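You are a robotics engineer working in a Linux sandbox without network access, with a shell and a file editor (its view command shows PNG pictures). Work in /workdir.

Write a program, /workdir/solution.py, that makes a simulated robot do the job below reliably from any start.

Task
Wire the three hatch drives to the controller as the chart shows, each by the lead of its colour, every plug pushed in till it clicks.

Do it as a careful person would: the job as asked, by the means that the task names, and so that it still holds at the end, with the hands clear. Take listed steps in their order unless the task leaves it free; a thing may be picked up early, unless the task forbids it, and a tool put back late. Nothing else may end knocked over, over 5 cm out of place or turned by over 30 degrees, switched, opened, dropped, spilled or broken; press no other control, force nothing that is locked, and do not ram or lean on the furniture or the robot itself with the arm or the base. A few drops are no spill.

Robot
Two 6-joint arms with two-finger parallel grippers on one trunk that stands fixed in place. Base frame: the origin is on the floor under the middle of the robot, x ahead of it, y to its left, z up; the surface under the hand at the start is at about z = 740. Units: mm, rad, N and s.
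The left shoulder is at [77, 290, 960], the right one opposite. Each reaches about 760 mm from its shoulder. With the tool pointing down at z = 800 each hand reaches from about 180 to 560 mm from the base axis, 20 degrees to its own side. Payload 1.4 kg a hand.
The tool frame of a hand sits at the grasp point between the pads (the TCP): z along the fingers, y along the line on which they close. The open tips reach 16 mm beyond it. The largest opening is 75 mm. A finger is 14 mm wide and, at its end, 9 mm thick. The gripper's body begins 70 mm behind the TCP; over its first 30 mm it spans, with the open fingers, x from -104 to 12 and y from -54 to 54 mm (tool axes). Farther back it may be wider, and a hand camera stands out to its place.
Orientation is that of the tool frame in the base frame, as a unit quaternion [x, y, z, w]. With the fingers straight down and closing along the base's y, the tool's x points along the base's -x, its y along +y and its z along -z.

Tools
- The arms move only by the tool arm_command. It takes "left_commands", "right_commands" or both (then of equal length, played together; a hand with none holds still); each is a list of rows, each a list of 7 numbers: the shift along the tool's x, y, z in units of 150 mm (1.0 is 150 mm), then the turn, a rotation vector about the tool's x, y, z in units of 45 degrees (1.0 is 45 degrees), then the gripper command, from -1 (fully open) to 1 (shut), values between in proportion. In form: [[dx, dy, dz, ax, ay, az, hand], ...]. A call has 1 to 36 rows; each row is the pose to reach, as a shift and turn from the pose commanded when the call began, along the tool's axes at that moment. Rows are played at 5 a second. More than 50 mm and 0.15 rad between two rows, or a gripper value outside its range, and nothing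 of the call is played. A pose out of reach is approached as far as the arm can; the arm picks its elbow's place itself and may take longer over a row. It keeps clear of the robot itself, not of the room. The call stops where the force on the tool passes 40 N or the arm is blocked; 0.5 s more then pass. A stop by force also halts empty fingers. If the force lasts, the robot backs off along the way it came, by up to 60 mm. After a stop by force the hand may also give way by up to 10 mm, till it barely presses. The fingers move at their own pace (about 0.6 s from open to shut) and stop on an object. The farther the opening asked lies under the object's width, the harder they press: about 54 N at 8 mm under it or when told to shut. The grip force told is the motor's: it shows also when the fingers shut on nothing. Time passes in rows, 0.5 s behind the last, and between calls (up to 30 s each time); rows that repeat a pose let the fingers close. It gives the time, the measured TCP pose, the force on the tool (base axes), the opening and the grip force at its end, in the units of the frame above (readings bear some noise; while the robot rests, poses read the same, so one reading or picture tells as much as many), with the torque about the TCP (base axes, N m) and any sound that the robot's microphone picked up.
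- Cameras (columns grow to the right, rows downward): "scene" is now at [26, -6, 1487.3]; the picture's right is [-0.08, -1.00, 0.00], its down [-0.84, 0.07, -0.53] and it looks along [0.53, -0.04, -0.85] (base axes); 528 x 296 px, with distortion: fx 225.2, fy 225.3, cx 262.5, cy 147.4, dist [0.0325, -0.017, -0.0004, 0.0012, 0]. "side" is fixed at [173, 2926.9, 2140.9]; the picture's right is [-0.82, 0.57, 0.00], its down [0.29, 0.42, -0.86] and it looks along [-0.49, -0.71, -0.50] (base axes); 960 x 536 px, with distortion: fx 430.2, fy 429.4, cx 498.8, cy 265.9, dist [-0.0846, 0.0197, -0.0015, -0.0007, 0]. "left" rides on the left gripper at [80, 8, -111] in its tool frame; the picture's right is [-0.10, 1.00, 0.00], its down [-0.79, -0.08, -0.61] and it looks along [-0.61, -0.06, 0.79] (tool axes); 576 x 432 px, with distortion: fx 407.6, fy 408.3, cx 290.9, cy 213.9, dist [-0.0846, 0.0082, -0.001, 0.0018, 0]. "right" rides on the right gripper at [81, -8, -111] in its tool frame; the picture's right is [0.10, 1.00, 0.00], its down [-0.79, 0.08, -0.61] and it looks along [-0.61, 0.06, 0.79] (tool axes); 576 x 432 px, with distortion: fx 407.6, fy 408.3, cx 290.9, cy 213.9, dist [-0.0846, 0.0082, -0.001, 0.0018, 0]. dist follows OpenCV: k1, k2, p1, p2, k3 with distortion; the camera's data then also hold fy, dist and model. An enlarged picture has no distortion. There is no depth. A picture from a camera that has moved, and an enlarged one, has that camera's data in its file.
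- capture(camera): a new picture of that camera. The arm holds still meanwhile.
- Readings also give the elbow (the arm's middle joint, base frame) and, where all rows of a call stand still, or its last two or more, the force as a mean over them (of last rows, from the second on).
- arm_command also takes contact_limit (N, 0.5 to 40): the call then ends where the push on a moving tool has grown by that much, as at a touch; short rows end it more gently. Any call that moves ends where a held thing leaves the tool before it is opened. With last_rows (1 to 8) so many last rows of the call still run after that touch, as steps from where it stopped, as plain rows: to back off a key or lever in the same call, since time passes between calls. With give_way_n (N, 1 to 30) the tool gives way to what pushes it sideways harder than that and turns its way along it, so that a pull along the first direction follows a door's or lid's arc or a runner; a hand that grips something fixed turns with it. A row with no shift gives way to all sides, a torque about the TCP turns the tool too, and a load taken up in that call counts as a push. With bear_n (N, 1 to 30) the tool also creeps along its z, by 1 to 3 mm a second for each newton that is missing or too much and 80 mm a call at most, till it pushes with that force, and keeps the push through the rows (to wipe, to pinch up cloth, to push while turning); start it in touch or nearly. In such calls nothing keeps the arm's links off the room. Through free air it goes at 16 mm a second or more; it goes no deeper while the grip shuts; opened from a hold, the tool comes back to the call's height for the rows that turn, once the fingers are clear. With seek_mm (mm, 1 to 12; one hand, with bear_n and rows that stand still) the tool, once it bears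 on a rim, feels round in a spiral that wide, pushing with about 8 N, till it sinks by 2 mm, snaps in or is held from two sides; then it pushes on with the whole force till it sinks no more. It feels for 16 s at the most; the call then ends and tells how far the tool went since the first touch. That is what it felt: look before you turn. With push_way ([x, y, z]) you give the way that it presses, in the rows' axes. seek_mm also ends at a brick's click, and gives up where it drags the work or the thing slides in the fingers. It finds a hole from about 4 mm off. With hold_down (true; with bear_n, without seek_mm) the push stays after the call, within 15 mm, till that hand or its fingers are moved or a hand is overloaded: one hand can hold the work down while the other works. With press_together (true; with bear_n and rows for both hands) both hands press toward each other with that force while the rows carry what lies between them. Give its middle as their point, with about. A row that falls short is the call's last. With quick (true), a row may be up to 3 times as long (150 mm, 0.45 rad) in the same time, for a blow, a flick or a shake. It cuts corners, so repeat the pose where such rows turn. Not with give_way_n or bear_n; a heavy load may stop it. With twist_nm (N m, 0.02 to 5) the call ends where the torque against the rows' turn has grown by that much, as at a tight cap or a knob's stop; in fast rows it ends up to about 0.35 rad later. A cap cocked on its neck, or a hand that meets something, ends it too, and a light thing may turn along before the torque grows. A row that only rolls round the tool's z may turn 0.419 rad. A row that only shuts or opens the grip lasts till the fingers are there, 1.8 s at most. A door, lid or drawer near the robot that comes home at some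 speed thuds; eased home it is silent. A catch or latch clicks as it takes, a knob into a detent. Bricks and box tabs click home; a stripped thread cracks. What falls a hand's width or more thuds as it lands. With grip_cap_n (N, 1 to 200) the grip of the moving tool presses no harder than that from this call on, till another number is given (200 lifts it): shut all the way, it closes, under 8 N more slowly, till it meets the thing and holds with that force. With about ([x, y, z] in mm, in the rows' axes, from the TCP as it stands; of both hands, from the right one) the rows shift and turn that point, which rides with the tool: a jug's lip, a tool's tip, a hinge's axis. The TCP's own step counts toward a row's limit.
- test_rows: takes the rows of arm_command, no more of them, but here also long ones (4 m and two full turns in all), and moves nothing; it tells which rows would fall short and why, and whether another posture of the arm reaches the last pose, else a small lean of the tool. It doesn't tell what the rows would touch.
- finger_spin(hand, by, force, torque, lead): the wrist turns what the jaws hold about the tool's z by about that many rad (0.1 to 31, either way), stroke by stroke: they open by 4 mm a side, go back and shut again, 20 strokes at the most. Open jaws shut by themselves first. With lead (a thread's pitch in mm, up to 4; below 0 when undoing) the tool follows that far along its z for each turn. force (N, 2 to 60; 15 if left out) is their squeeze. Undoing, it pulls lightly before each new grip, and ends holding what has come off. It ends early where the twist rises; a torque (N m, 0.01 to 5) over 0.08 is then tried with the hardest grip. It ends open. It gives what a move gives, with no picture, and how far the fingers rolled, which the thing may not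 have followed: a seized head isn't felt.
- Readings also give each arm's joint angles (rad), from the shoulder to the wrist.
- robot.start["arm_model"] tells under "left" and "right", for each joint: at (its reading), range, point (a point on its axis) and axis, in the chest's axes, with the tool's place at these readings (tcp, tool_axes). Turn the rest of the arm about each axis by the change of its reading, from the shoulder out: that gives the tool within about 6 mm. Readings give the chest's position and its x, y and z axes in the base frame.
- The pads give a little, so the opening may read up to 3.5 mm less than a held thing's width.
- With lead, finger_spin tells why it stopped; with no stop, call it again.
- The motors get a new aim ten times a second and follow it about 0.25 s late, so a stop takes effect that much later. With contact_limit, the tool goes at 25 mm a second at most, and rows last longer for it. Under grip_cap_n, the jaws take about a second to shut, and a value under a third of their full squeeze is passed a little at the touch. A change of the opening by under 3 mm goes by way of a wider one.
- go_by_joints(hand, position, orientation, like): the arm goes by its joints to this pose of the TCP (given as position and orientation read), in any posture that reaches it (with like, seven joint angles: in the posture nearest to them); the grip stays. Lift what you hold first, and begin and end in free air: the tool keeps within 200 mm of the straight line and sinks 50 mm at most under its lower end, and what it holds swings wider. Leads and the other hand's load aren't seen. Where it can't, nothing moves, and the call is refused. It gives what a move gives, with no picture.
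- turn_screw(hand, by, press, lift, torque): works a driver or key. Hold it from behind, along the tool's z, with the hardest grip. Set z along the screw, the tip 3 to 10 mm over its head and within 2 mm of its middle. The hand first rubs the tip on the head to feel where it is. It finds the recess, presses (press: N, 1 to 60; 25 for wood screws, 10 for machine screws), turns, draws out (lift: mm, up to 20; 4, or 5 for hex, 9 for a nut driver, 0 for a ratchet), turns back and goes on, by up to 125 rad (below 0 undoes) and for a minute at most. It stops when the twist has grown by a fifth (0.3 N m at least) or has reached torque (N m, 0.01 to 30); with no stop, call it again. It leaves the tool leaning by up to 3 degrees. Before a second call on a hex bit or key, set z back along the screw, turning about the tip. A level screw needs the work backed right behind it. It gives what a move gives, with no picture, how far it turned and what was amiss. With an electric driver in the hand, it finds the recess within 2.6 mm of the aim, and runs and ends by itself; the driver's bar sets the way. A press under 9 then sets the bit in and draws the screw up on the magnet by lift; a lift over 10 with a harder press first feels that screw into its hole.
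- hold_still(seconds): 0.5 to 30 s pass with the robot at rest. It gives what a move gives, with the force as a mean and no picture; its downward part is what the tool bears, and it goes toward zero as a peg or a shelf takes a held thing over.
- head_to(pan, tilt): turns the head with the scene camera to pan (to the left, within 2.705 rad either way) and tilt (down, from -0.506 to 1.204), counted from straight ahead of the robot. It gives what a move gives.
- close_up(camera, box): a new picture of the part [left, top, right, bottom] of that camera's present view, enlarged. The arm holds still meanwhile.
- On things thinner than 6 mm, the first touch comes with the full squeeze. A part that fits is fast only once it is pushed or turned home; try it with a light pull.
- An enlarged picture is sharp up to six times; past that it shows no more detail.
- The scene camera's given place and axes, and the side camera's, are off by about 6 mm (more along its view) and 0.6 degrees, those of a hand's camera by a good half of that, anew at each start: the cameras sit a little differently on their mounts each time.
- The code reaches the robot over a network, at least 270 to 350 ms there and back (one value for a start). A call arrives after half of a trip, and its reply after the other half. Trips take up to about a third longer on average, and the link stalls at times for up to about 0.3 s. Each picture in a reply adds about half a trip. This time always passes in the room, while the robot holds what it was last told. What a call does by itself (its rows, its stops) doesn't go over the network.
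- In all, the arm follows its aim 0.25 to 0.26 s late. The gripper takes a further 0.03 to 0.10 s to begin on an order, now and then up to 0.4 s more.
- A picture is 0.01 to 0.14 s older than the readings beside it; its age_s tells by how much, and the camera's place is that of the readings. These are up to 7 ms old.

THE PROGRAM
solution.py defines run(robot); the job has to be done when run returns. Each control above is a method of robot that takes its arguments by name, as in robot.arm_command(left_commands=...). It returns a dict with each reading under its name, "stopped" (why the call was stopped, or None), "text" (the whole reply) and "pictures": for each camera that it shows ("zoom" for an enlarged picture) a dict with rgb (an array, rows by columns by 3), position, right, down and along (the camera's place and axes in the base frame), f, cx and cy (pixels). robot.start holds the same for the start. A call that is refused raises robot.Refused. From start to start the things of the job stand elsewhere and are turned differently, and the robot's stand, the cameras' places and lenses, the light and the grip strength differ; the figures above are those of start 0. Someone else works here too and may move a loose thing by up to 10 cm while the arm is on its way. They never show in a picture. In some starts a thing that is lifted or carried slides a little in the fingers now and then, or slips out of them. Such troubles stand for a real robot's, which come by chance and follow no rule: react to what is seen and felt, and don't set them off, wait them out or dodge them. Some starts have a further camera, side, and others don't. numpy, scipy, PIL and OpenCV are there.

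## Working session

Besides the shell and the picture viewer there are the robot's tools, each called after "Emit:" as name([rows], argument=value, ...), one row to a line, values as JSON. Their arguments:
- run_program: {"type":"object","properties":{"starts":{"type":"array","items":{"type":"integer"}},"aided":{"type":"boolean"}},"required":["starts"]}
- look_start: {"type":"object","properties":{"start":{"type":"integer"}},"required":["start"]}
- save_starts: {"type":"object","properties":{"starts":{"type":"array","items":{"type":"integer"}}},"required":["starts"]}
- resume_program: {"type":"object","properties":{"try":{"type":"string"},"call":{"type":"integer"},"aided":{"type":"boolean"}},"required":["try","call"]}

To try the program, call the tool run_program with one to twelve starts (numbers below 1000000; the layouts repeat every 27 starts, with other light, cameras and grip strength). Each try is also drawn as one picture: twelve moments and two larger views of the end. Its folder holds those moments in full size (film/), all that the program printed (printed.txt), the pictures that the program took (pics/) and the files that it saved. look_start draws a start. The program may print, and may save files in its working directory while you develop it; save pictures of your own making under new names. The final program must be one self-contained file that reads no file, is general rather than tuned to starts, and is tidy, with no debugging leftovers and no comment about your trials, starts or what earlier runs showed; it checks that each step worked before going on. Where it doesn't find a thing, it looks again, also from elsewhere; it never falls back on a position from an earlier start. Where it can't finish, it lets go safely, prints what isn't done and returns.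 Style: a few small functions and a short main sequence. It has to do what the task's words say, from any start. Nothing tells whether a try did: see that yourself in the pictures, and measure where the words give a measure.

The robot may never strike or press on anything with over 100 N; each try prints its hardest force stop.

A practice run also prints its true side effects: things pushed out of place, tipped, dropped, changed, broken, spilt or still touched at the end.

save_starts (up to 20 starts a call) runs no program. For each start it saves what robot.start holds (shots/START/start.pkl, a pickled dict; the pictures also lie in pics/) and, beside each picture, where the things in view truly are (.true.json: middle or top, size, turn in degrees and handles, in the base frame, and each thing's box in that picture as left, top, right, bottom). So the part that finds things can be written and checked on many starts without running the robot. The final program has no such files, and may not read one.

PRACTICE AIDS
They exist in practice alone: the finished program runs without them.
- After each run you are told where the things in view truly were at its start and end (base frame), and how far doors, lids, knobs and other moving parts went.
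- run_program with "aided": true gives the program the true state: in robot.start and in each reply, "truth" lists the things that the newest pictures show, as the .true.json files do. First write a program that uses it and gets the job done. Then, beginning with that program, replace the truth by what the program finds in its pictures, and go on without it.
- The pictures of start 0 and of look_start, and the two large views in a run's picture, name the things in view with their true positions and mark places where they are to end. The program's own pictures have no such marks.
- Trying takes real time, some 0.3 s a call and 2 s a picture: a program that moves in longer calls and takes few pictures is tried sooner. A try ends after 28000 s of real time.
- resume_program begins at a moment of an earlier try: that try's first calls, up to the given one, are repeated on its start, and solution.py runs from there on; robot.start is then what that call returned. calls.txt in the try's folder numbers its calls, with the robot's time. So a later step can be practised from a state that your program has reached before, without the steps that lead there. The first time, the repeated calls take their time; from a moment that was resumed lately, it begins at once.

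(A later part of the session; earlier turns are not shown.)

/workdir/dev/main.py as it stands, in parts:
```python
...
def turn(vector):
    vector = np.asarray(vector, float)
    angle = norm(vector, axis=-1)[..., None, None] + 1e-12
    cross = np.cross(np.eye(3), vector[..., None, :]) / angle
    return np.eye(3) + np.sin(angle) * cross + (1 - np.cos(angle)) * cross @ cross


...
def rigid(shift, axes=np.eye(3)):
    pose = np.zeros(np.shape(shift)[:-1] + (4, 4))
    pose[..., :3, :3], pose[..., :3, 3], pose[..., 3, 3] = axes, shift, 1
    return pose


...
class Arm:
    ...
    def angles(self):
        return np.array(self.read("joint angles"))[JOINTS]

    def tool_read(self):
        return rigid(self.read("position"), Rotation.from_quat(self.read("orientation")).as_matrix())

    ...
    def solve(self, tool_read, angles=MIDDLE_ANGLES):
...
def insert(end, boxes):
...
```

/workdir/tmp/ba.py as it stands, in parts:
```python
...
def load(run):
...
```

View /workdir/tmp/m.png

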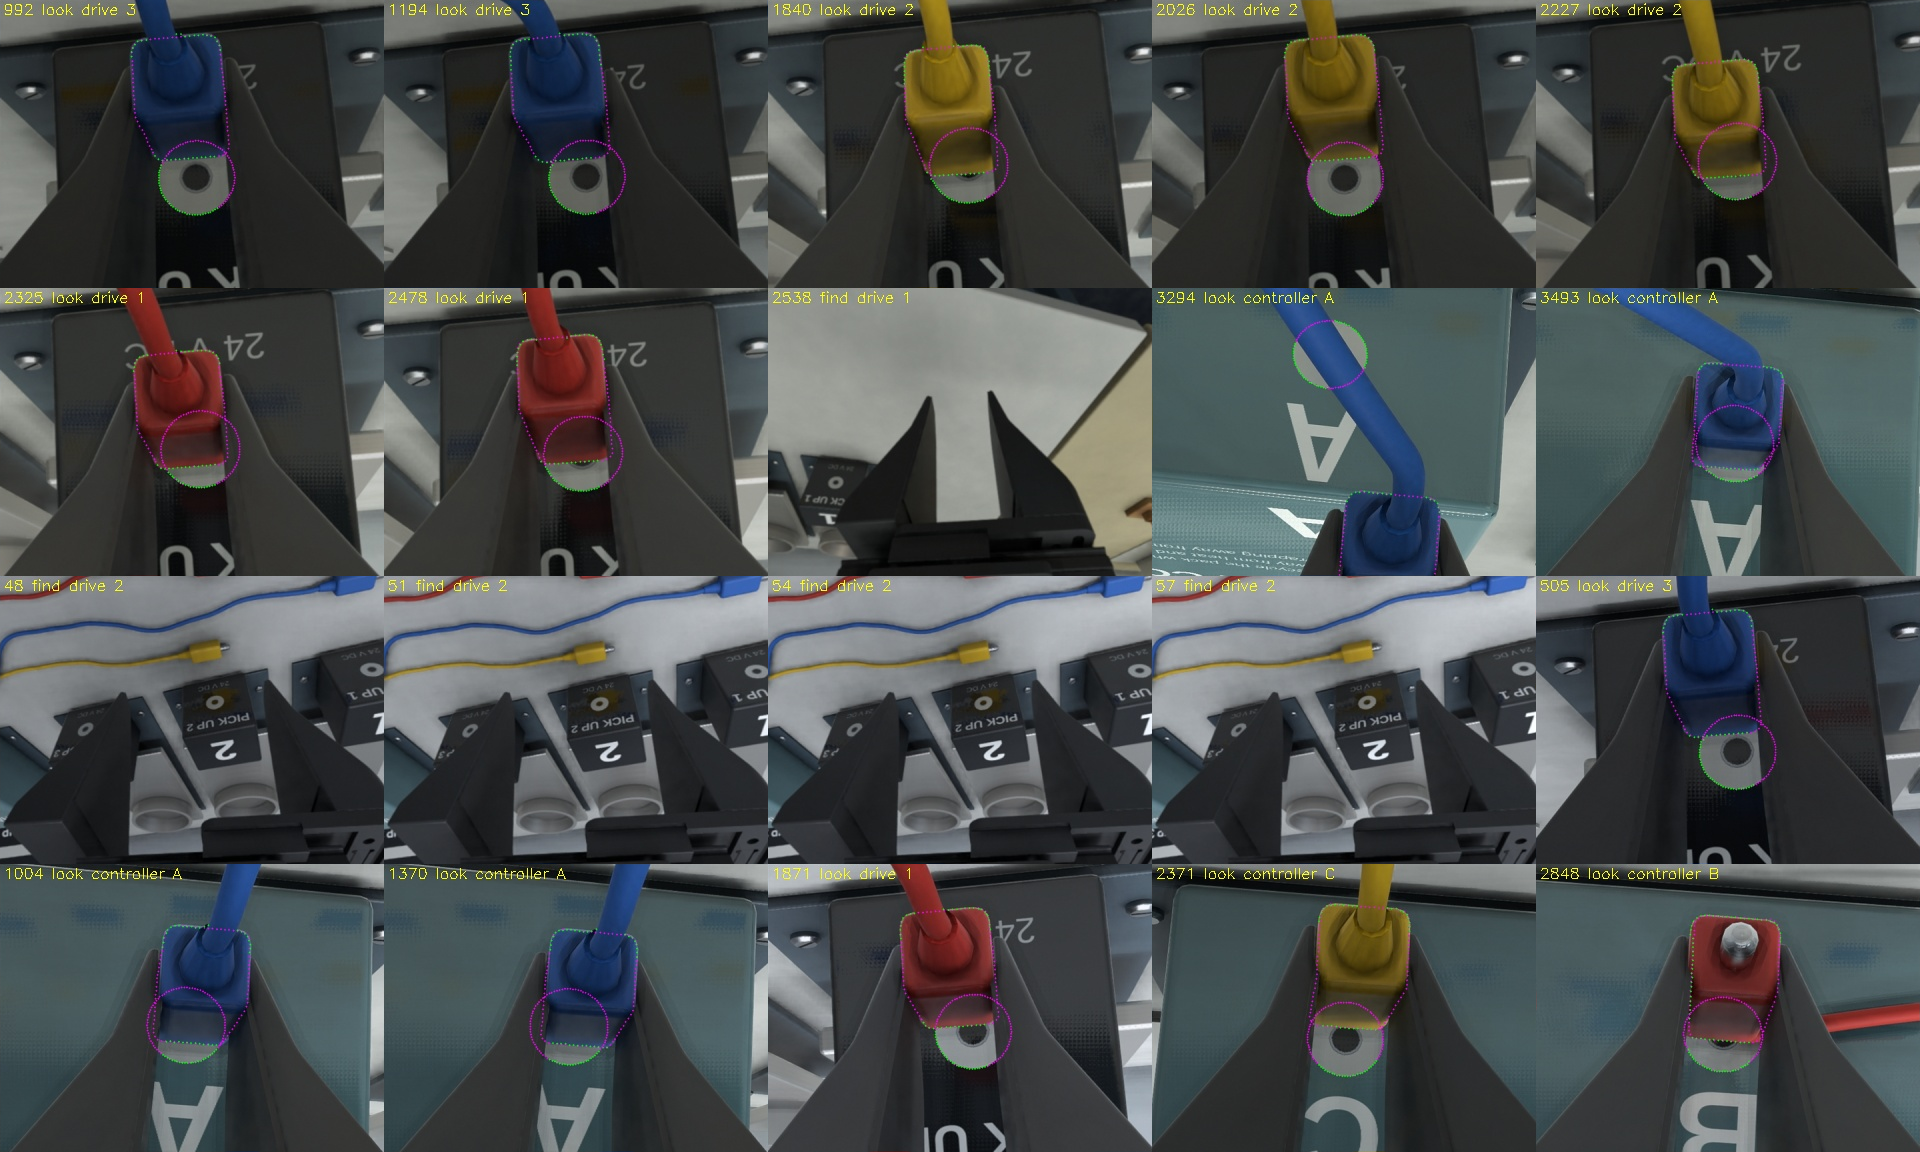

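```bash
cd /workdir && ls -la runs/01[34567]*/log.pkl && cat > tmp/sysid.py <<'E'
import sys,pickle; sys.path.insert(0,'dev')
from main import *
np.set_printoptions(precision=2,suppress=True,linewidth=220)
class R: pass
def series(run,side,upto=99999):
    log=pickle.load(open(f'runs/{run}/log.pkl','rb'))[:upto]; rob=R(); rob.start=log[0][2]; a=Arm(rob,side); out=[]
    q=a.solve(a.tool_read(),a.angles()); c=q
    for i,(n,k,r) in enumerate(log):
        if n=='arm_command' and side+'_commands' in k:
            rows=np.array(k[side+'_commands']); P=[a.aim@rigid(w[:3]*150,turn(w[3:6]*np.pi/4)) for w in rows]
            a.readings.update(r); q1=a.solve(a.tool_read(),a.angles()); c1=a.solve(P[-1],q1); cf=a.solve(P[0],q)
            a.aim=a.tool_read() if r['stopped'] else P[-1]
            out.append(dict(i=i,n=len(rows),q0=q,q1=q1,c0=c,cf=cf,c1=c1,stop=bool(r['stopped']),t=r['time_s'],z=a.tool_read()[2,3],ang=a.angles()))
            q=q1; c=q1 if r['stopped'] else c1
    return out
if __name__=='__main__':
    D={}
    for run in('019_start0','019_start4'):
        for side in('left','right'): D[run,side]=series(run,side,2500)
    pickle.dump(D,open('tmp/sysid.pkl','wb'))
    for o in D['019_start0','right']:
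        if 130<o['i']<190: print(o['i'],o['n'],'dc',np.degrees(o['c1']-o['c0']),'dq',np.degrees(o['q1']-o['q0']),'lag',np.degrees(o['c1']-o['q1']),o['stop'] or '')
E
python3 tmp/sysid.py
```

```text
-rw-r--r-- 1 agent agent 36048718 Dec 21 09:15 runs/013_start0/log.pkl
-rw-r--r-- 1 agent agent 15904063 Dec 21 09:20 runs/014_start0/log.pkl
-rw-r--r-- 1 agent agent 12881319 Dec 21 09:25 runs/015_start0/log.pkl
-rw-r--r-- 1 agent agent 13629709 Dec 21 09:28 runs/016_start0/log.pkl
-rw-r--r-- 1 agent agent 23576280 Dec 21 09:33 runs/017_start0/log.pkl
131 5 dc [ 2.61 -2.8   7.4  -4.75  1.47  1.81] dq [ 2.29 -1.85  6.7  -6.32  2.27  1.82] lag [ 0.31 -0.95  0.7   1.57 -0.81 -0.02] 
132 2 dc [ 0.08 -0.39  0.22  1.93 -1.1  -0.56] dq [ 0.16 -0.21  0.2   0.86 -0.4   0.03] lag [ 0.23 -1.12  0.72  2.65 -1.52 -0.61] 
133 2 dc [-0.54 -0.18  0.02  1.07 -0.71 -0.33] dq [-0.26 -0.09  0.26  0.37 -0.97 -0.47] lag [-0.05 -1.21  0.47  3.35 -1.26 -0.47] 
134 2 dc [ 0.46 -0.09 -1.2   0.7   0.85  0.7 ] dq [ 0.22 -0.21 -0.45  1.48  0.22  0.31] lag [ 0.19 -1.09 -0.27  2.58 -0.63 -0.08] 
136 3 dc [-1.34  2.55 -3.77  1.35 -0.31 -1.1 ] dq [-0.97  0.56 -3.68  1.13 -0.09 -0.62] lag [-0.18  0.91 -0.37  2.81 -0.85 -0.56] 
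137 2 dc [ 0.41  0.87  0.96  0.23 -0.22 -0.28] dq [ 0.13  1.29  0.14  0.1  -0.04 -0.4 ] lag [ 0.1   0.49  0.45  2.93 -1.03 -0.44] 
138 2 dc [-0.41 -1.47 -0.49  0.13 -0.18  0.68] dq [-0.35 -0.12 -0.08  0.88 -0.38  0.35] lag [ 0.04 -0.86  0.04  2.17 -0.83 -0.12] 
139 2 dc [ 0.46 -0.3   0.45 -1.48  0.79 -0.4 ] dq [ 0.27 -0.01  0.08 -1.4   0.42 -0.09] lag [ 0.24 -1.15  0.41  2.09 -0.46 -0.43] 
140 2 dc [ 0.   -0.29 -0.49  0.64 -0.22 -0.15] dq [-0.04 -0.55  0.02  0.09 -0.04  0.01] lag [ 0.28 -0.88 -0.1   2.64 -0.63 -0.59] 
141 2 dc [ 0.04  1.38 -0.39  0.55 -0.18 -0.16] dq [ 0.06  0.1  -0.09  0.35  0.15 -0.18] lag [ 0.26  0.4  -0.4   2.83 -0.96 -0.56] 
143 2 dc [-0.69  0.85  1.22 -2.28 -0.57 -0.38] dq [-0.28  0.73 -0.07 -0.95 -0.29 -0.34] lag [-0.15  0.53  0.9   1.5  -1.24 -0.6 ] 
144 2 dc [ 0.42 -0.66  0.42 -1.32 -0.28 -0.04] dq [ 0.07 -0.11  0.76 -1.48 -0.58 -0.24] lag [ 0.2  -0.02  0.56  1.66 -0.93 -0.4 ] 
145 2 dc [-0.1   0.66 -1.3   0.87  0.89  0.76] dq [-0.09  0.12 -0.28 -0.07  0.44  0.42] lag [ 0.19  0.52 -0.45  2.6  -0.48 -0.06] 
146 2 dc [ 0.12 -0.74 -0.08  0.94 -0.14 -0.44] dq [ 0.24 -0.   -0.35  0.81  0.1  -0.08] lag [ 0.07 -0.21 -0.18  2.74 -0.72 -0.41] 
147 2 dc [-0.46 -0.24  0.96  0.14 -0.24 -0.13] dq [-0.25 -0.06  0.23 -0.11 -0.01 -0.23] lag [-0.15 -0.4   0.55  2.98 -0.95 -0.32] 
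148 2 dc [ 0.46  0.41  0.07  0.25 -0.23  0.66] dq [ 0.13  0.04 -0.03  0.45 -0.17  0.31] lag [ 0.19 -0.03  0.65  2.78 -1.02  0.03] 
149 7 dc [-1.24  1.94 -3.54  0.86 -0.65 -1.08] dq [-0.91  1.41 -2.7   1.3  -0.49 -0.31] lag [-0.14  0.51 -0.19  2.34 -1.18 -0.74] 
150 8 dc [ -2.83  -2.42  -5.26 -22.13   6.57   0.32] dq [-0.19  0.07 -0.14  0.18 -0.02 -0.53] lag [ -2.78  -1.97  -5.32 -19.98   5.42   0.11] True
151 5 dc [ 2.57 -3.72  7.46 -4.01  1.71  1.83] dq [ 2.1  -2.52  6.48 -5.5   2.42  1.65] lag [ 0.47 -1.19  0.98  1.49 -0.72  0.18] 
152 2 dc [ 0.23 -0.63  0.5   1.85 -1.01 -0.56] dq [ 0.37 -0.57  0.73  0.36 -0.15 -0.07] lag [ 0.33 -1.26  0.75  2.98 -1.58 -0.31] 
153 2 dc [-0.6  -0.07 -1.19  1.49 -0.87 -0.03] dq [-0.3  -0.19 -0.09  1.17 -1.18 -0.19] lag [ 0.02 -1.14 -0.35  3.29 -1.27 -0.15] 
154 2 dc [ 0.37  1.24 -0.27  0.32  0.9   0.59] dq [ 0.16  0.06 -0.06  0.26  0.32  0.21] lag [ 0.23  0.04 -0.55  3.35 -0.69  0.23] 
156 3 dc [-1.56  1.66 -3.37  1.73 -0.96 -1.37] dq [-1.21  1.18 -3.57  2.26 -0.37 -0.69] lag [-0.13  0.53 -0.35  2.82 -1.29 -0.45] 
157 2 dc [ 0.46 -0.64  1.03 -1.26 -0.6  -0.17] dq [ 0.26 -0.   -0.08 -0.17 -0.3  -0.05] lag [ 0.08 -0.11  0.76  1.73 -1.59 -0.57] 
159 2 dc [ 0.26  1.1  -1.39 -1.01  0.66 -0.93] dq [ 0.1   0.53 -0.25 -1.19 -0.03 -1.11] lag [ 0.23  0.45 -0.39  1.92 -0.9  -0.38] 
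160 2 dc [ 0.   -1.12 -0.28  0.9   0.69  0.74] dq [-0.   -0.   -0.26  0.21  0.29  0.23] lag [ 0.24 -0.66 -0.4   2.61 -0.49  0.13] 
161 2 dc [ 0.01 -0.1   0.96  0.7  -0.19 -0.39] dq [ 0.05 -0.03  0.07  0.01  0.13 -0.  ] lag [ 0.2  -0.74  0.49  3.3  -0.82 -0.26] 
162 2 dc [-0.34 -0.08  0.01  0.68 -0.32 -0.06] dq [-0.25  0.01  0.36  0.14 -0.22 -0.15] lag [ 0.11 -0.82  0.14  3.84 -0.92 -0.17] 
163 2 dc [ 0.33 -0.08 -0.97  0.54 -0.1   0.56] dq [ 0.24 -0.02 -0.19  1.49  0.2   0.45] lag [ 0.2  -0.88 -0.64  2.89 -1.21 -0.06] 
164 3 dc [-0.26 -0.06 -0.16 -1.67 -0.3  -0.56] dq [-0.16 -0.08 -0.31 -0.74 -0.29 -0.3 ] lag [ 0.1  -0.86 -0.48  1.97 -1.22 -0.32] 
165 7 dc [-0.99  2.51 -2.52  0.85 -0.61 -0.6 ] dq [-0.68  1.05 -2.81  0.32 -0.68 -0.57] lag [-0.21  0.6  -0.19  2.5  -1.15 -0.36] 
166 8 dc [ -2.83  -2.11  -5.07 -21.31   6.62   0.14] dq [-0.12  0.09 -0.13  1.47 -0.14 -0.24] lag [ -2.92  -1.6   -5.13 -20.28   5.61   0.02] True
167 5 dc [ 2.22 -3.15  7.9  -4.85  1.91  1.81] dq [ 1.79 -2.09  7.3  -6.69  2.46  1.57] lag [ 0.43 -1.06  0.6   1.84 -0.55  0.23] 
168 2 dc [ 0.2  -0.5   0.12  2.2  -0.85 -0.47] dq [ 0.22 -0.46  0.31  0.49 -0.32 -0.19] lag [ 0.41 -1.1   0.4   3.55 -1.08 -0.05] 
169 2 dc [-0.19 -0.04 -1.08  1.71 -0.53  0.47] dq [ 0.03 -0.18 -0.03  1.14 -0.36  0.04] lag [ 0.2  -0.97 -0.64  4.12 -1.25  0.38] 
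170 2 dc [-0.41  1.25 -0.16  0.57 -0.17  0.1 ] dq [-0.27  0.06 -0.25  1.29 -0.24  0.23] lag [ 0.06  0.22 -0.56  3.4  -1.18  0.24] 
171 2 dc [ 0.39  0.41  1.05 -1.44  0.66 -0.66] dq [ 0.18  0.36 -0.01 -0.26  0.23 -0.15] lag [ 0.27  0.27  0.5   2.22 -0.76 -0.26] 
172 2 dc [ 0.04 -1.12  0.09 -1.18 -0.16  0.19] dq [ 0.12 -0.09  0.05 -0.73  0.04  0.17] lag [ 0.2  -0.76  0.54  1.76 -0.96 -0.24] 
174 3 dc [-1.69  1.86 -4.43  2.54 -1.28 -1.12] dq [-1.2   0.42 -3.64  1.51 -0.87 -0.7 ] lag [-0.29  0.68 -0.25  2.8  -1.37 -0.66] 
175 2 dc [-0.06  0.32  0.9   1.04 -0.41 -0.38] dq [-0.11  0.63  0.19  0.83 -0.49 -0.39] lag [-0.24  0.37  0.46  3.01 -1.29 -0.64] 
176 2 dc [ 0.49 -1.24 -0.28  0.21  0.67  0.16] dq [ 0.24 -0.06 -0.06  0.6   0.15  0.03] lag [ 0.01 -0.81  0.24  2.62 -0.76 -0.52] 
177 2 dc [-0.43 -0.25  0.23 -1.11 -0.07 -0.02] dq [-0.23 -0.21 -0.01 -0.07  0.01 -0.05] lag [-0.19 -0.85  0.48  1.59 -0.85 -0.48] 
178 2 dc [ 0.34 -0.04  0.05 -1.03 -0.08  0.36] dq [ 0.18  0.02  0.04 -1.23  0.06  0.01] lag [-0.03 -0.92  0.5   1.78 -0.99 -0.13] 
179 2 dc [-0.34 -0.07  0.02  0.91 -0.14  0.2 ] dq [-0.15  0.02  0.04 -0.11  0.16  0.14] lag [-0.22 -1.01  0.48  2.81 -1.3  -0.07] 
181 2 dc [ 0.58 -0.08  0.31  0.42 -0.09 -0.33] dq [ 0.16 -0.19  0.54  0.14 -0.25 -0.12] lag [ 0.2  -0.9   0.25  3.09 -1.14 -0.28] 
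183 2 dc [-1.18  1.33 -1.79  1.35 -0.87 -0.2 ] dq [-1.    0.06 -1.27  1.82 -1.05 -0.13] lag [ 0.02  0.37 -0.27  2.62 -0.95 -0.36] 
184 2 dc [ 0.46  0.34  0.96 -1.19  0.77 -0.07] dq [ 0.26  0.04  0.05 -0.25  0.38  0.06] lag [ 0.22  0.67  0.64  1.68 -0.56 -0.49] 
185 2 dc [-0.13  0.11  0.16 -0.94 -0.2  -0.13] dq [-0.07  0.12  0.31 -1.17 -0.08 -0.07] lag [ 0.16  0.65  0.48  1.91 -0.67 -0.54] 
186 2 dc [ 0.13 -0.33 -1.11  0.95 -0.11 -0.06] dq [ 0.08  0.06 -0.11  0.36  0.03 -0.24] lag [ 0.21  0.26 -0.52  2.5  -0.81 -0.36] 
187 2 dc [-0.23 -0.89 -0.05  0.59 -0.14  0.74] dq [-0.14 -0.08 -0.1   0.32  0.05  0.38] lag [ 0.12 -0.56 -0.47  2.78 -1.    0.01] 
188 2 dc [ 0.23  0.1   0.93  0.28 -0.19 -0.48] dq [ 0.09  0.05  0.17 -0.18 -0.32 -0.14] lag [ 0.26 -0.51  0.29  3.24 -0.87 -0.34] 
189 7 dc [-1.21  2.41 -3.58  1.53 -0.45 -0.6 ] dq [-0.77  1.   -2.49  1.43 -0.19 -0.7 ] lag [-0.18  0.89 -0.8   3.33 -1.13 -0.24] 
```

```bash
cd /workdir && python3 - <<'E'
import pickle,numpy as np
np.set_printoptions(precision=2,suppress=True,linewidth=220)
D=pickle.load(open('tmp/sysid.pkl','rb'))
def show(key,a,b):
    for o in D[key]:
        if a<o['i']<b: print(o['i'],o['n'],'q',np.degrees(o['q1']).round(0),'dq',np.degrees(o['q1']-o['q0']).round(1),'lag',np.degrees(o['c1']-o['q1']),o['stop'] or '')
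show(('019_start0','right'),18,92); print(); show(('019_start0','left'),2177,2222)
E
```

```text
20 12 q [ 10.   2. 101.  78.  90.  10.] dq [27.4  1.8 -3.   2.4 -0.8 27.4] lag [ 0.23  0.28 -0.4   0.24  0.1   0.28] 
22 15 q [ 14. -21. 120.  57.  95.  13.] dq [  3.4 -23.   19.5 -21.2   5.9   2.2] lag [ 0.51 -0.44  0.59 -0.44  0.73  0.48] 
24 16 q [ 21. -44. 142.  35. 107.  15.] dq [  7.7 -22.9  21.3 -21.2  11.5   2.5] lag [ 0.03 -0.23  0.6  -0.81  0.05 -0.08] 
26 29 q [-10.  -1. 113.  64.  92.  26.] dq [-31.3  43.  -28.4  29.  -14.5  10.6] lag [-0.35  0.35 -0.49  0.26 -0.24  0.23] 
28 17 q [ 27.   7. 113.  37.  97.  16.] dq [ 36.4   8.6  -0.7 -27.3   4.5  -9.6] lag [ 0.14  0.48 -0.79 -0.36  0.33 -0.44] 
30 22 q [ -7.  -6. 134.  18.  86.  -4.] dq [-33.3 -13.5  21.4 -19.3 -10.9 -20.7] lag [-0.11 -0.59  0.43 -0.18 -0.14 -0.33] 
32 36 q [ 11.   4. 119.  56. 108.  86.] dq [ 17.8   9.8 -14.8  38.6  22.1  90.7] lag [ 0.23  0.43 -0.71  0.81  0.44  0.49] 
33 4 q [ 14.   4. 118.  60. 110.  95.] dq [ 2.5  0.6 -0.7  3.3  2.   9. ] lag [ 0.43  0.67 -0.76  0.73  0.4   0.47] 
35 31 q [ 26.  14. 103.  74.  91.  -3.] dq [ 12.4  10.  -15.3  14.7 -19.2 -98.1] lag [ 0.31  0.41 -0.54  0.47 -0.33 -0.38] 
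37 14 q [-17.   1. 105.  76.  90. -16.] dq [-42.9 -12.7   1.4   1.9  -1.  -13.1] lag [-0.23 -0.25 -0.9   0.43 -0.21 -0.19] 
38 24 q [ 15. -10. 110.  37. 101.  12.] dq [ 31.8 -11.4   5.  -39.1  10.8  27.8] lag [ 0.26 -0.4   0.63 -0.95  0.22  0.11] 
40 19 q [15. 33. 82. 54. 92.  9.] dq [ -0.3  43.3 -27.1  17.1  -9.1  -2.7] lag [-0.13  1.15 -1.21  0.72 -0.43 -0.35] 
42 1 q [15. 33. 83. 54. 92.  9.] dq [ 0.  -0.1  0.1 -0.1  0.   0. ] lag [-0.15  1.24 -1.33  0.86 -0.46 -0.37] 
43 2 q [15. 34. 81. 55. 92.  9.] dq [ 0.   1.2 -1.4  1.4 -0.2 -0.2] lag [-0.17  0.7  -0.69  0.4  -0.38 -0.32] 
45 1 q [15. 34. 81. 55. 91.  9.] dq [-0.  -0.  -0.  -0.  -0.1 -0. ] lag [-0.12  0.71 -0.68  0.41 -0.26 -0.28] 
46 2 q [15. 34. 81. 55. 92.  9.] dq [ 0.1 -0.2  0.2 -0.2  0.2  0.2] lag [-0.03 -0.77  0.71 -0.51  0.31  0.15] 
48 1 q [15. 34. 81. 55. 92.  9.] dq [-0.  -0.   0.  -0.   0.   0.1] lag [-0.02 -0.75  0.67 -0.49  0.3   0.04] 
49 2 q [15. 34. 82. 55. 92.  9.] dq [-0.2 -0.1  0.6 -0.3 -0.1 -0.2] lag [-0.1  -0.91  0.4  -0.31  0.36 -0.34] 
51 1 q [15. 34. 82. 55. 92.  9.] dq [0. 0. 0. 0. 0. 0.] lag [-0.1  -0.91  0.4  -0.31  0.36 -0.34] 
52 2 q [15. 34. 82. 55. 92.  9.] dq [ 0.1 -0.2 -0.3  0.5  0.2 -0.1] lag [-0.27 -0.8  -0.55  0.03  0.18 -0.4 ] 
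54 1 q [15. 34. 82. 55. 92.  9.] dq [-0.   0.  -0.1  0.1 -0.  -0. ] lag [-0.24 -0.82 -0.45 -0.05  0.18 -0.37] 
55 2 q [14. 34. 81. 55. 91.  9.] dq [-0.1  0.1 -0.  -0.6 -0.4 -0.1] lag [-0.22  0.36 -0.5  -0.14 -0.1  -0.31] 
57 1 q [14. 34. 82. 55. 91.  9.] dq [-0.  -0.1  0.1 -0.1  0.  -0. ] lag [-0.22  0.46 -0.63  0.   -0.12 -0.3 ] 
58 7 q [16. 24. 97. 50. 92. 10.] dq [ 1.2 -9.8 15.2 -4.7  0.1  0.7] lag [ 0.47 -0.67  0.45 -0.4   0.47  0.43] 
60 36 q [ 22.  45.  72.  74. 120. 101.] dq [  6.3  20.4 -25.3  24.2  28.9  91.9] lag [ 0.2   0.65 -0.38  0.11  0.57  0.4 ] 
61 5 q [ 23.  47.  70.  76. 124. 113.] dq [ 1.1  2.  -1.9  2.3  3.3 11.4] lag [ 0.38  0.76 -0.53  0.39  0.43  0.25] 
62 6 q [ 23.  52.  76.  65. 124. 113.] dq [ -0.2   5.1   6.6 -11.6   0.   -0.3] lag [ 0.    1.17 -0.15  0.04 -0.12 -0.16] 
64 3 q [ 22.  53.  78.  62. 124. 113.] dq [-0.8  1.5  1.8 -3.  -0.3  0.3] lag [-0.28  1.47 -0.52  0.53 -0.19  0.44] 
65 2 q [ 22.  54.  77.  63. 124. 113.] dq [-0.2  0.8 -0.9  1.   0.   0.1] lag [-0.18  0.92 -0.63  0.47  0.36  0.48] 
66 2 q [ 22.  54.  77.  63. 124. 113.] dq [ 0.3 -0.1 -0.1 -0.3  0.   0.2] lag [ 0.07 -0.64 -0.6  -0.01  0.41  0.33] 
67 2 q [ 22.  54.  77.  63. 124. 113.] dq [-0.2 -0.4 -0.   0.3  0.   0. ] lag [-0.17 -0.72  0.    0.28  0.45 -0.39] 
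68 4 q [ 22.  55.  77.  61. 124. 113.] dq [ 0.2  1.2  0.6 -2.   0.  -0.2] lag [ 0.04  0.78  0.5  -0.61  0.49 -0.38] 
69 2 q [ 22.  55.  77.  61. 124. 113.] dq [-0.2  0.2 -0.  -0.3  0.  -0.1] lag [-0.19  0.97  0.55 -0.62  0.49 -0.23] 
70 2 q [ 22.  55.  77.  61. 124. 113.] dq [ 0.1  0.  -0.   0.1  0.   0. ] lag [ 0.02  1.13  0.63 -0.67  0.49  0.33] 
71 2 q [ 22.  55.  78.  61. 124. 113.] dq [-0.1 -0.   0.1 -0.  -0.   0.2] lag [-0.21  1.34  0.61 -0.69  0.48  0.21] 
72 1 q [ 22.  55.  78.  61. 124. 113.] dq [ 0.   0.2  0.   0.9 -0.   0. ] lag [-0.25  1.18  0.58 -1.6   0.51  0.18] 
73 8 q [ 22.  48.  71.  76. 124. 113.] dq [-0.1 -7.5 -7.  14.6  0.1  0.2] lag [-0.12 -0.99 -0.65  0.32  0.43  0.01] 
74 2 q [ 22.  47.  70.  77. 124. 113.] dq [ 0.  -0.8 -0.7  1.3  0.  -0.1] lag [-0.14 -0.76 -1.07  0.74  0.37  0.13] 
75 36 q [ 30.  33.  95.  25. 109.  32.] dq [  8.3 -14.2  24.7 -52.5 -15.2 -81.4] lag [ 0.3  -0.8   0.32 -0.6  -0.46 -0.65] 
76 3 q [ 31.  32.  96.  22. 108.  27.] dq [ 0.7 -0.5  1.4 -3.2 -1.  -4.8] lag [ 0.26 -0.85  0.57 -0.89 -0.27 -0.35] 
78 14 q [ 31.  35. 117. -16. 112.  22.] dq [ -0.2   2.7  21.2 -37.2   4.7  -4.7] lag [-0.12  0.71  0.77 -1.46  0.48 -0.2 ] 
79 2 q [ 31.  35. 118. -17. 113.  23.] dq [ 0.3  0.5  0.8 -1.6  0.6  0.3] lag [ 0.05  0.69  0.17 -0.44  0.05  0.11] 
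81 3 q [ 30.  36. 117. -20. 113.  21.] dq [-0.6  0.8 -0.5 -2.7 -0.1 -1.5] lag [-0.38  0.72 -0.83 -0.66 -0.28 -0.38] 
82 2 q [ 30.  36. 117. -20. 113.  21.] dq [-0.2  0.  -0.7 -0.1 -0.  -0.3] lag [-0.34  0.72 -0.53 -0.8  -0.12 -0.14] 
83 2 q [ 30.  36. 117. -20. 113.  21.] dq [ 0.2  0.1  0.2 -0.3  0.2  0.4] lag [-0.17  0.62  0.55 -0.6  -0.11  0.08] 
84 2 q [ 30.  36. 117. -20. 113.  21.] dq [-0.1 -0.   0.3  0.4 -0.2 -0.3] lag [-0.23 -0.56  0.34 -0.05 -0.31 -0.2 ] 
85 2 q [ 30.  36. 117. -20. 113.  21.] dq [ 0.  -0.  -0.1 -0.2 -0.1  0.1] lag [-0.21 -0.61 -0.63 -0.28 -0.27  0.28] 
86 2 q [ 30.  36. 117. -20. 113.  21.] dq [-0.  -0.  -0.1  0.1  0.   0.1] lag [-0.18 -0.64 -0.65  0.29  0.12  0.16] 
88 2 q [ 30.  36. 118. -22. 113.  21.] dq [ 0.   0.   0.5 -1.8  0.1 -0.3] lag [-0.27  0.65  0.38 -0.57  0.3  -0.15] 
89 2 q [ 30.  36. 118. -22. 113.  21.] dq [-0.1  0.1  0.1 -0.2  0.1  0.3] lag [-0.28  0.69  0.42 -0.56  0.22  0.12] 
90 7 q [ 29.  38. 115. -21. 112.  20.] dq [-0.8  1.5 -2.7  0.8 -0.5 -0.8] lag [-0.29  0.6  -0.51  0.4  -0.5  -0.21] 
91 8 q [ 29.  38. 114. -23. 113.  20.] dq [-0.6 -0.  -0.7 -1.5  0.4  0.1] lag [ -2.49  -1.9   -4.9  -17.7    4.92  -0.17] 

2178 25 q [-13.   0. 126.  40.  89.  -5.] dq [ -9.4   2.3 -18.2  37.4 -26.2 -39.4] lag [-0.22  1.94 -3.09  4.98  0.48 -0.75] 
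2180 28 q [  0.   7. 133.  20. 127.  61.] dq [ 12.9   6.2   6.5 -20.8  38.2  66.1] lag [ 0.17  0.43 -0.48  3.44  0.38 -0.31] 
2181 8 q [ -0.  17. 140.   0. 127.  61.] dq [ -0.3  10.9   7.7 -19.1  -0.1   0.2] lag [-0.02 -0.4   0.19  3.87 -0.19 -0.62] 
2182 2 q [  0.  17. 140.   2. 127.  61.] dq [ 0.2 -0.1 -0.5  1.2 -0.  -0. ] lag [ 0.2  -1.45 -0.3   3.86  0.04 -0.89] 
2183 2 q [ -0.  17. 140.   2. 127.  61.] dq [-0.1 -0.8  0.2 -0.   0.1 -0.4] lag [ 0.01 -1.52  0.47  3.7   0.27 -0.74] 
2185 3 q [ -0.  20. 141.  -2. 127.  61.] dq [-0.2  3.   0.4 -3.6  0.   0.6] lag [-0.06 -0.35  0.21  3.5   0.36 -0.36] 
2186 4 q [  0.  24. 141.  -6. 128.  61.] dq [ 0.3  3.9  0.4 -3.7  0.4  0.1] lag [-0.    0.04  0.38  3.15  0.05 -0.63] 
2187 2 q [ -0.  23. 140.  -6. 127.  61.] dq [-0.2 -0.2 -0.5  0.1 -0.3 -0.1] lag [-0.25 -0.9  -0.11  3.39 -0.28 -0.85] 
2188 2 q [ -0.  23. 140.  -6. 128.  61.] dq [0.  0.  0.  0.  0.1 0. ] lag [-0.29 -1.26  0.84  3.6  -0.24 -1.08] 
2189 2 q [  0.  23. 141.  -6. 128.  61.] dq [ 0.1 -0.1  0.5 -0.2  0.  -0.3] lag [-0.42 -1.52  0.68  3.97 -0.43 -1.04] 
2190 2 q [ -0.  23. 141.  -6. 127.  61.] dq [-0.4 -0.4 -0.1  0.1 -0.5 -0.2] lag [-0.19 -1.36 -0.36  4.22 -0.05 -0.48] 
2191 1 q [ -0.  23. 141.  -6. 127.  61.] dq [-0.   0.  -0.3  0.1 -0.1 -0.1] lag [-0.17 -1.37 -0.1   4.17  0.01 -0.4 ] 
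2192 10 q [ -0.   4. 135.  18. 127.  61.] dq [ -0.1 -18.5  -5.4  23.3   0.2  -0. ] lag [-0.12 -0.11 -1.97  4.83 -0.1  -0.38] 
2193 25 q [ 14.  15. 123.  -0. 101.  12.] dq [ 14.8  11.1 -12.5 -18.3 -26.  -49.1] lag [ 0.36  0.92 -1.24  2.95 -1.31 -0.3 ] 
2195 8 q [ 11.  27. 125. -15.  97.   9.] dq [ -3.2  11.4   2.3 -14.4  -4.1  -2.5] lag [-0.09  0.59  0.49  2.81 -0.8  -0.05] 
2196 2 q [ 11.  27. 126. -15.  98.   9.] dq [ 0.  -0.   0.8  0.1  0.8  0.3] lag [-0.   -0.83  0.47  3.3  -0.51  0.26] 
2197 2 q [ 11.  27. 126. -14.  98.   9.] dq [-0.  -0.1  0.1  0.3 -0.1  0. ] lag [-0.06 -0.98 -0.09  3.48 -0.76  0.01] 
2198 2 q [ 11.  26. 126. -14.  98.   9.] dq [-0.  -0.4 -0.  -0.  -0.4 -0.2] lag [ 0.04 -0.76 -0.57  3.69 -0.63 -0.03] 
2199 2 q [ 11.  26. 126. -14.  98.  10.] dq [ 0.1  0.1 -0.   0.1  0.3  0.3] lag [ 0.12  0.49 -0.66  3.83 -0.18  0.13] 
2201 3 q [ 11.  27. 128. -18.  98.   9.] dq [-0.8  0.3  1.7 -3.4 -0.3 -0.9] lag [-0.04  0.41  0.54  2.96 -0.55 -0.17] 
2202 2 q [ 11.  27. 128. -19.  98.   9.] dq [ 0.3 -0.   0.3 -0.8  0.1  0.2] lag [ 0.13 -0.67  0.44  2.9  -0.87  0.16] 
2203 2 q [ 11.  27. 128. -19.  97.   9.] dq [-0.2 -0.  -0.   0.  -0.4 -0.2] lag [-0.14 -0.73 -0.53  3.53 -0.81 -0.23] 
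2204 2 q [ 11.  27. 128. -18.  97.   9.] dq [ 0.1 -0.1 -0.   0.1 -0.1 -0. ] lag [ 0.24 -0.72 -0.57  4.08 -0.06  0.26] 
2205 2 q [ 11.  27. 128. -18.  98.   9.] dq [ 0.1  0.1 -0.2  0.5  0.5  0.1] lag [ 0.18 -0.61 -0.41  4.18 -0.06  0.2 ] 
2206 2 q [ 11.  27. 128. -18.  97.   9.] dq [-0.3 -0.   0.3  0.3 -0.2 -0.3] lag [ 0.03 -0.67  0.38  3.92 -0.42 -0.06] 
2208 2 q [ 11.  27. 128. -18.  97.   9.] dq [ 0.2 -0.  -0.1 -0.2  0.1  0.2] lag [ 0.09 -0.25 -0.69  3.25 -0.77  0.21] 
2209 2 q [ 11.  27. 127. -18.  97.   8.] dq [-0.2  0.1 -0.7 -0.  -0.3 -0.4] lag [-0.16  0.16 -0.21  3.31 -0.86  0.05] 
2210 2 q [ 11.  27. 127. -18.  97.   9.] dq [ 0.2 -0.   0.3 -0.1  0.   0.3] lag [ 0.13 -0.6   0.65  3.46 -0.98  0.31] 
2211 2 q [ 11.  27. 128. -18.  97.   8.] dq [-0.2 -0.1  0.3 -0.  -0.5 -0.2] lag [-0.1  -0.59  0.53  3.64 -0.65  0.51] 
2213 3 q [ 10.  28. 123. -15.  97.   8.] dq [-0.4  1.3 -4.4  2.9  0.1 -0.1] lag [-0.16  0.72 -0.31  3.61 -0.8  -0.02] 
2214 2 q [ 10.  28. 124. -15.  97.   8.] dq [ 0.2  0.3  0.2 -0.3 -0.1 -0. ] lag [ 0.12  0.57  0.36  3.51 -0.86  0.17] 
2215 2 q [ 10.  28. 124. -15.  97.   8.] dq [-0.3 -0.1 -0.1  0.2 -0.2 -0. ] lag [-0.09 -0.57 -0.51  3.63 -0.67  0.31] 
2217 2 q [ 10.  28. 123. -16.  97.   8.] dq [ 0.2  0.2 -0.2 -0.4  0.1 -0.4] lag [ 0.13  0.6  -0.64  3.12 -0.24 -0.23] 
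2218 7 q [ 10.  30. 120. -14.  97.   7.] dq [-0.4  1.7 -3.   1.5  0.  -0.4] lag [-0.24  0.64 -0.67  3.11 -0.58 -0.08] 
2219 8 q [ 10.  30. 120. -12.  96.   7.] dq [-0.1  0.2 -0.   2.3 -0.5 -0. ] lag [ -0.88  -2.15  -6.53 -27.1    2.54  -0.  ] True
2220 5 q [ 10.  27. 127. -21.  97.   8.] dq [ 0.5 -3.2  7.2 -9.6  1.1  0.7] lag [ 0.61 -0.98  0.78  2.89 -0.12  0.39] 
2221 3 q [ 11.  26. 128. -20.  97.   8.] dq [ 0.4 -0.7  0.8  1.4  0.   0. ] lag [ 0.56 -0.75  0.33  4.72 -0.73  0.49] 
```

```bash
cd /workdir && python3 - <<'E'
import pickle,numpy as np
from scipy.optimize import least_squares
np.set_printoptions(precision=2,suppress=True,linewidth=220)
D=pickle.load(open('tmp/sysid.pkl','rb'))
for key,S in D.items():
    dq=np.degrees([o['q1']-o['q0'] for o in S]); dc=np.degrees([o['c1']-o['c0'] for o in S]); stop=np.array([o['stop'] for o in S])
    bad=stop|np.roll(stop,1)|np.roll(stop,2)|np.roll(stop,-1)|(np.abs(dc).max(1)>8); bad|=np.roll(np.abs(dc).max(1)>12,1)
    out=[]
    for j in range(6):
        def res(p):
            s=0;r=[]
            for x,c in zip(dq[:,j],dc[:,j]):
                t=p[0]*np.sign(x); n=t+(s-t)*np.exp(-abs(x)/p[1]); r.append(c-x-(n-s)); s=n
            return np.array(r)[~bad]
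        f=least_squares(res,[.5,.1],loss='soft_l1',f_scale=.2,bounds=([0,.005],[3,3])); out.append([*f.x,np.median(np.abs(f.fun))])
    print(key,(~bad).sum(),'f',np.array(out)[:,0],'sig',np.array(out)[:,1],'mad',np.array(out)[:,2])
log=pickle.load(open('runs/019_start0/log.pkl','rb'))
for i in range(2618,2640):
    n,k,r=log[i]
    if n=='arm_command' and 'right_commands' in k: print(i,r['right_position'],r['right_elbow'],np.degrees(r['right_joint angles']).round(0),'leant' in r['text'])
for i in(2219,2220,2260,2261): print(log[i][2]['left_position'],log[i][2]['left_force'],log[i][2]['time_s'])
E
python3 - <<'E'
import pickle,numpy as np
P=pickle.load(open('/workdir/tmp/poses.pkl','rb'))
print(sorted([(round(v[1]),round(v[0]),s) for s in P for k,v in P[s]['plugs'].items() if k[1]=='right'])[:12])
E
```

```text
('019_start0', 'left') 976 f [0.11 0.57 0.35 0.18 0.13 0.15] sig [0.06 0.05 0.01 0.09 0.06 0.03] mad [0.08 0.19 0.25 0.3  0.18 0.15]
('019_start0', 'right') 519 f [0.14 0.6  0.34 0.18 0.16 0.13] sig [0.1  0.06 0.01 0.03 0.09 0.01] mad [0.07 0.27 0.27 0.3  0.18 0.15]
('019_start4', 'left') 781 f [0.11 0.5  0.34 0.15 0.18 0.13] sig [0.05 0.04 0.02 0.02 0.07 0.03] mad [0.09 0.22 0.26 0.32 0.19 0.16]
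('019_start4', 'right') 687 f [0.1  0.53 0.36 0.18 0.15 0.14] sig [0.05 0.04 0.01 0.08 0.09 0.02] mad [0.09 0.19 0.22 0.31 0.19 0.15]
2618 [265.4, -344.7, 885.1] [37.8, -293.2, 1221.0] [-12.  -9.   0. 134.  45.  89.  -4.] False
2620 [287.6, -370.0, 880.6] [69.5, -302.8, 1222.8] [-17.  -2.   0. 129.  44.  89.  -6.] False
2622 [292.2, -255.6, 884.9] [65.4, -297.3, 1224.3] [ 11.  -3.   0. 129.  45.  92.   8.] False
2624 [407.6, -374.5, 885.5] [175.3, -324.3, 1201.7] [-12.  22.   0.  99.  50.  88.  -5.] False
2626 [310.5, -468.5, 878.3] [121.0, -339.0, 1216.9] [-34.  12.   0. 114.  46.  85. -19.] True
2628 [414.0, -288.6, 891.4] [168.9, -297.8, 1209.3] [  2.  20.   0. 100.  49.  92.   6.] True
2630 [402.8, -473.0, 884.8] [197.4, -373.0, 1184.7] [-27.  31.   0.  86.  57.  86. -13.] True
2632 [318.6, -135.6, 883.3] [109.5, -266.3, 1221.4] [ 33.   9.   0. 116.  43.  96.  20.] True
2634 [408.2, -134.7, 888.3] [186.9, -239.1, 1192.1] [25. 28.  0. 90. 53. 93. 15.] False
2636 [292.8, -16.4, 880.5] [143.2, -199.9, 1198.7] [50. 25.  0. 96. 51. 96. 28.] False
2638 [408.2, -10.9, 891.6] [215.9, -173.6, 1152.8] [39. 43.  0. 64. 63. 94. 22.] False
[507.5, 235.4, 796.5] [-1.3, 0.1, -0.1] 3421.5
[500.6, 235.3, 804.9] [2.9, 0.2, -1.5] 3423.4
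[524.0, 233.0, 800.7] [2.0, -1.5, -5.6] 3480.1
[523.6, 233.0, 800.4] [0.3, -0.4, -1.3] 3481.3
[(-505, 390, 12), (-485, 450, 17), (-481, 385, 22), (-473, 497, 22), (-470, 378, 25), (-469, 352, 7), (-467, 226, 11), (-464, 427, 1), (-462, 359, 20), (-461, 356, 12), (-450, 416, 7), (-447, 440, 20)]
```

```bash
cd /workdir && grep -n 'controller B' runs/019_start4/trace.txt | tail -5; sed -n '/^2[678][0-9][0-9] /p' runs/019_start4/trace.txt | grep -v '   mv\|look tip\|before\|slid\|row 8 .*blocked\|pressed' | cut -c1-170; python3 - <<'E'
import cv2,numpy as np,pickle
log=pickle.load(open('runs/019_start4/log.pkl','rb'))
idx=[i for i,(n,k,r) in enumerate(log) if n in('capture','close_up')][16:]
def tile(n):
    im=cv2.imread(f'runs/019_start4/dbg{n//20}.jpg'); i=n%20; return im[i//5*288:i//5*288+288,i%5*384:i%5*384+384]
T=[tile(n) for n,i in enumerate(idx) if log[i][0]=='capture'][-15:]
n0=[n for n,i in enumerate(idx) if log[i][0]=='capture'][-1]
T+=[tile(n0+k) for k in range(1,6)]
cv2.imwrite('tmp/m.png',np.vstack([np.hstack(T[i:i+5]) for i in range(0,20,5)]))
E
```

```text
1591:2813 red controller B try 0
2668  put down [ 304.9 -413.1  747.5] -45.0
2674 yellow controller C try 5
2676  found [ 294.6 -408.8  747.2] -49.2 T[ 297 -405  747] 90
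2681  hover 40 0 [ 297.9 -409.4  747.4] -49.3 tilt [ 0.5 -0.7] 0.92 T[ 297 -405  747] 90
2685  down [ 0.4  0.8 -0.9] T[ 297 -405  747] 90
2686  width 13.4
2807  put down [ 314.6 -408.8  747.5] -45.0
2813 red controller B try 0
2815  found [ 255.7 -200.2  747.6] 89.5 T[ 262 -199  747] 90
2818  hover 40 0 [ 256.8 -199.4  748.4] 93.3 tilt [-0.2  0.1] 0.92 T[ 262 -199  747] 90
2827  down [-1.2  0.  -0.7] T[ 262 -199  747] 90
2828  width 14.0
```

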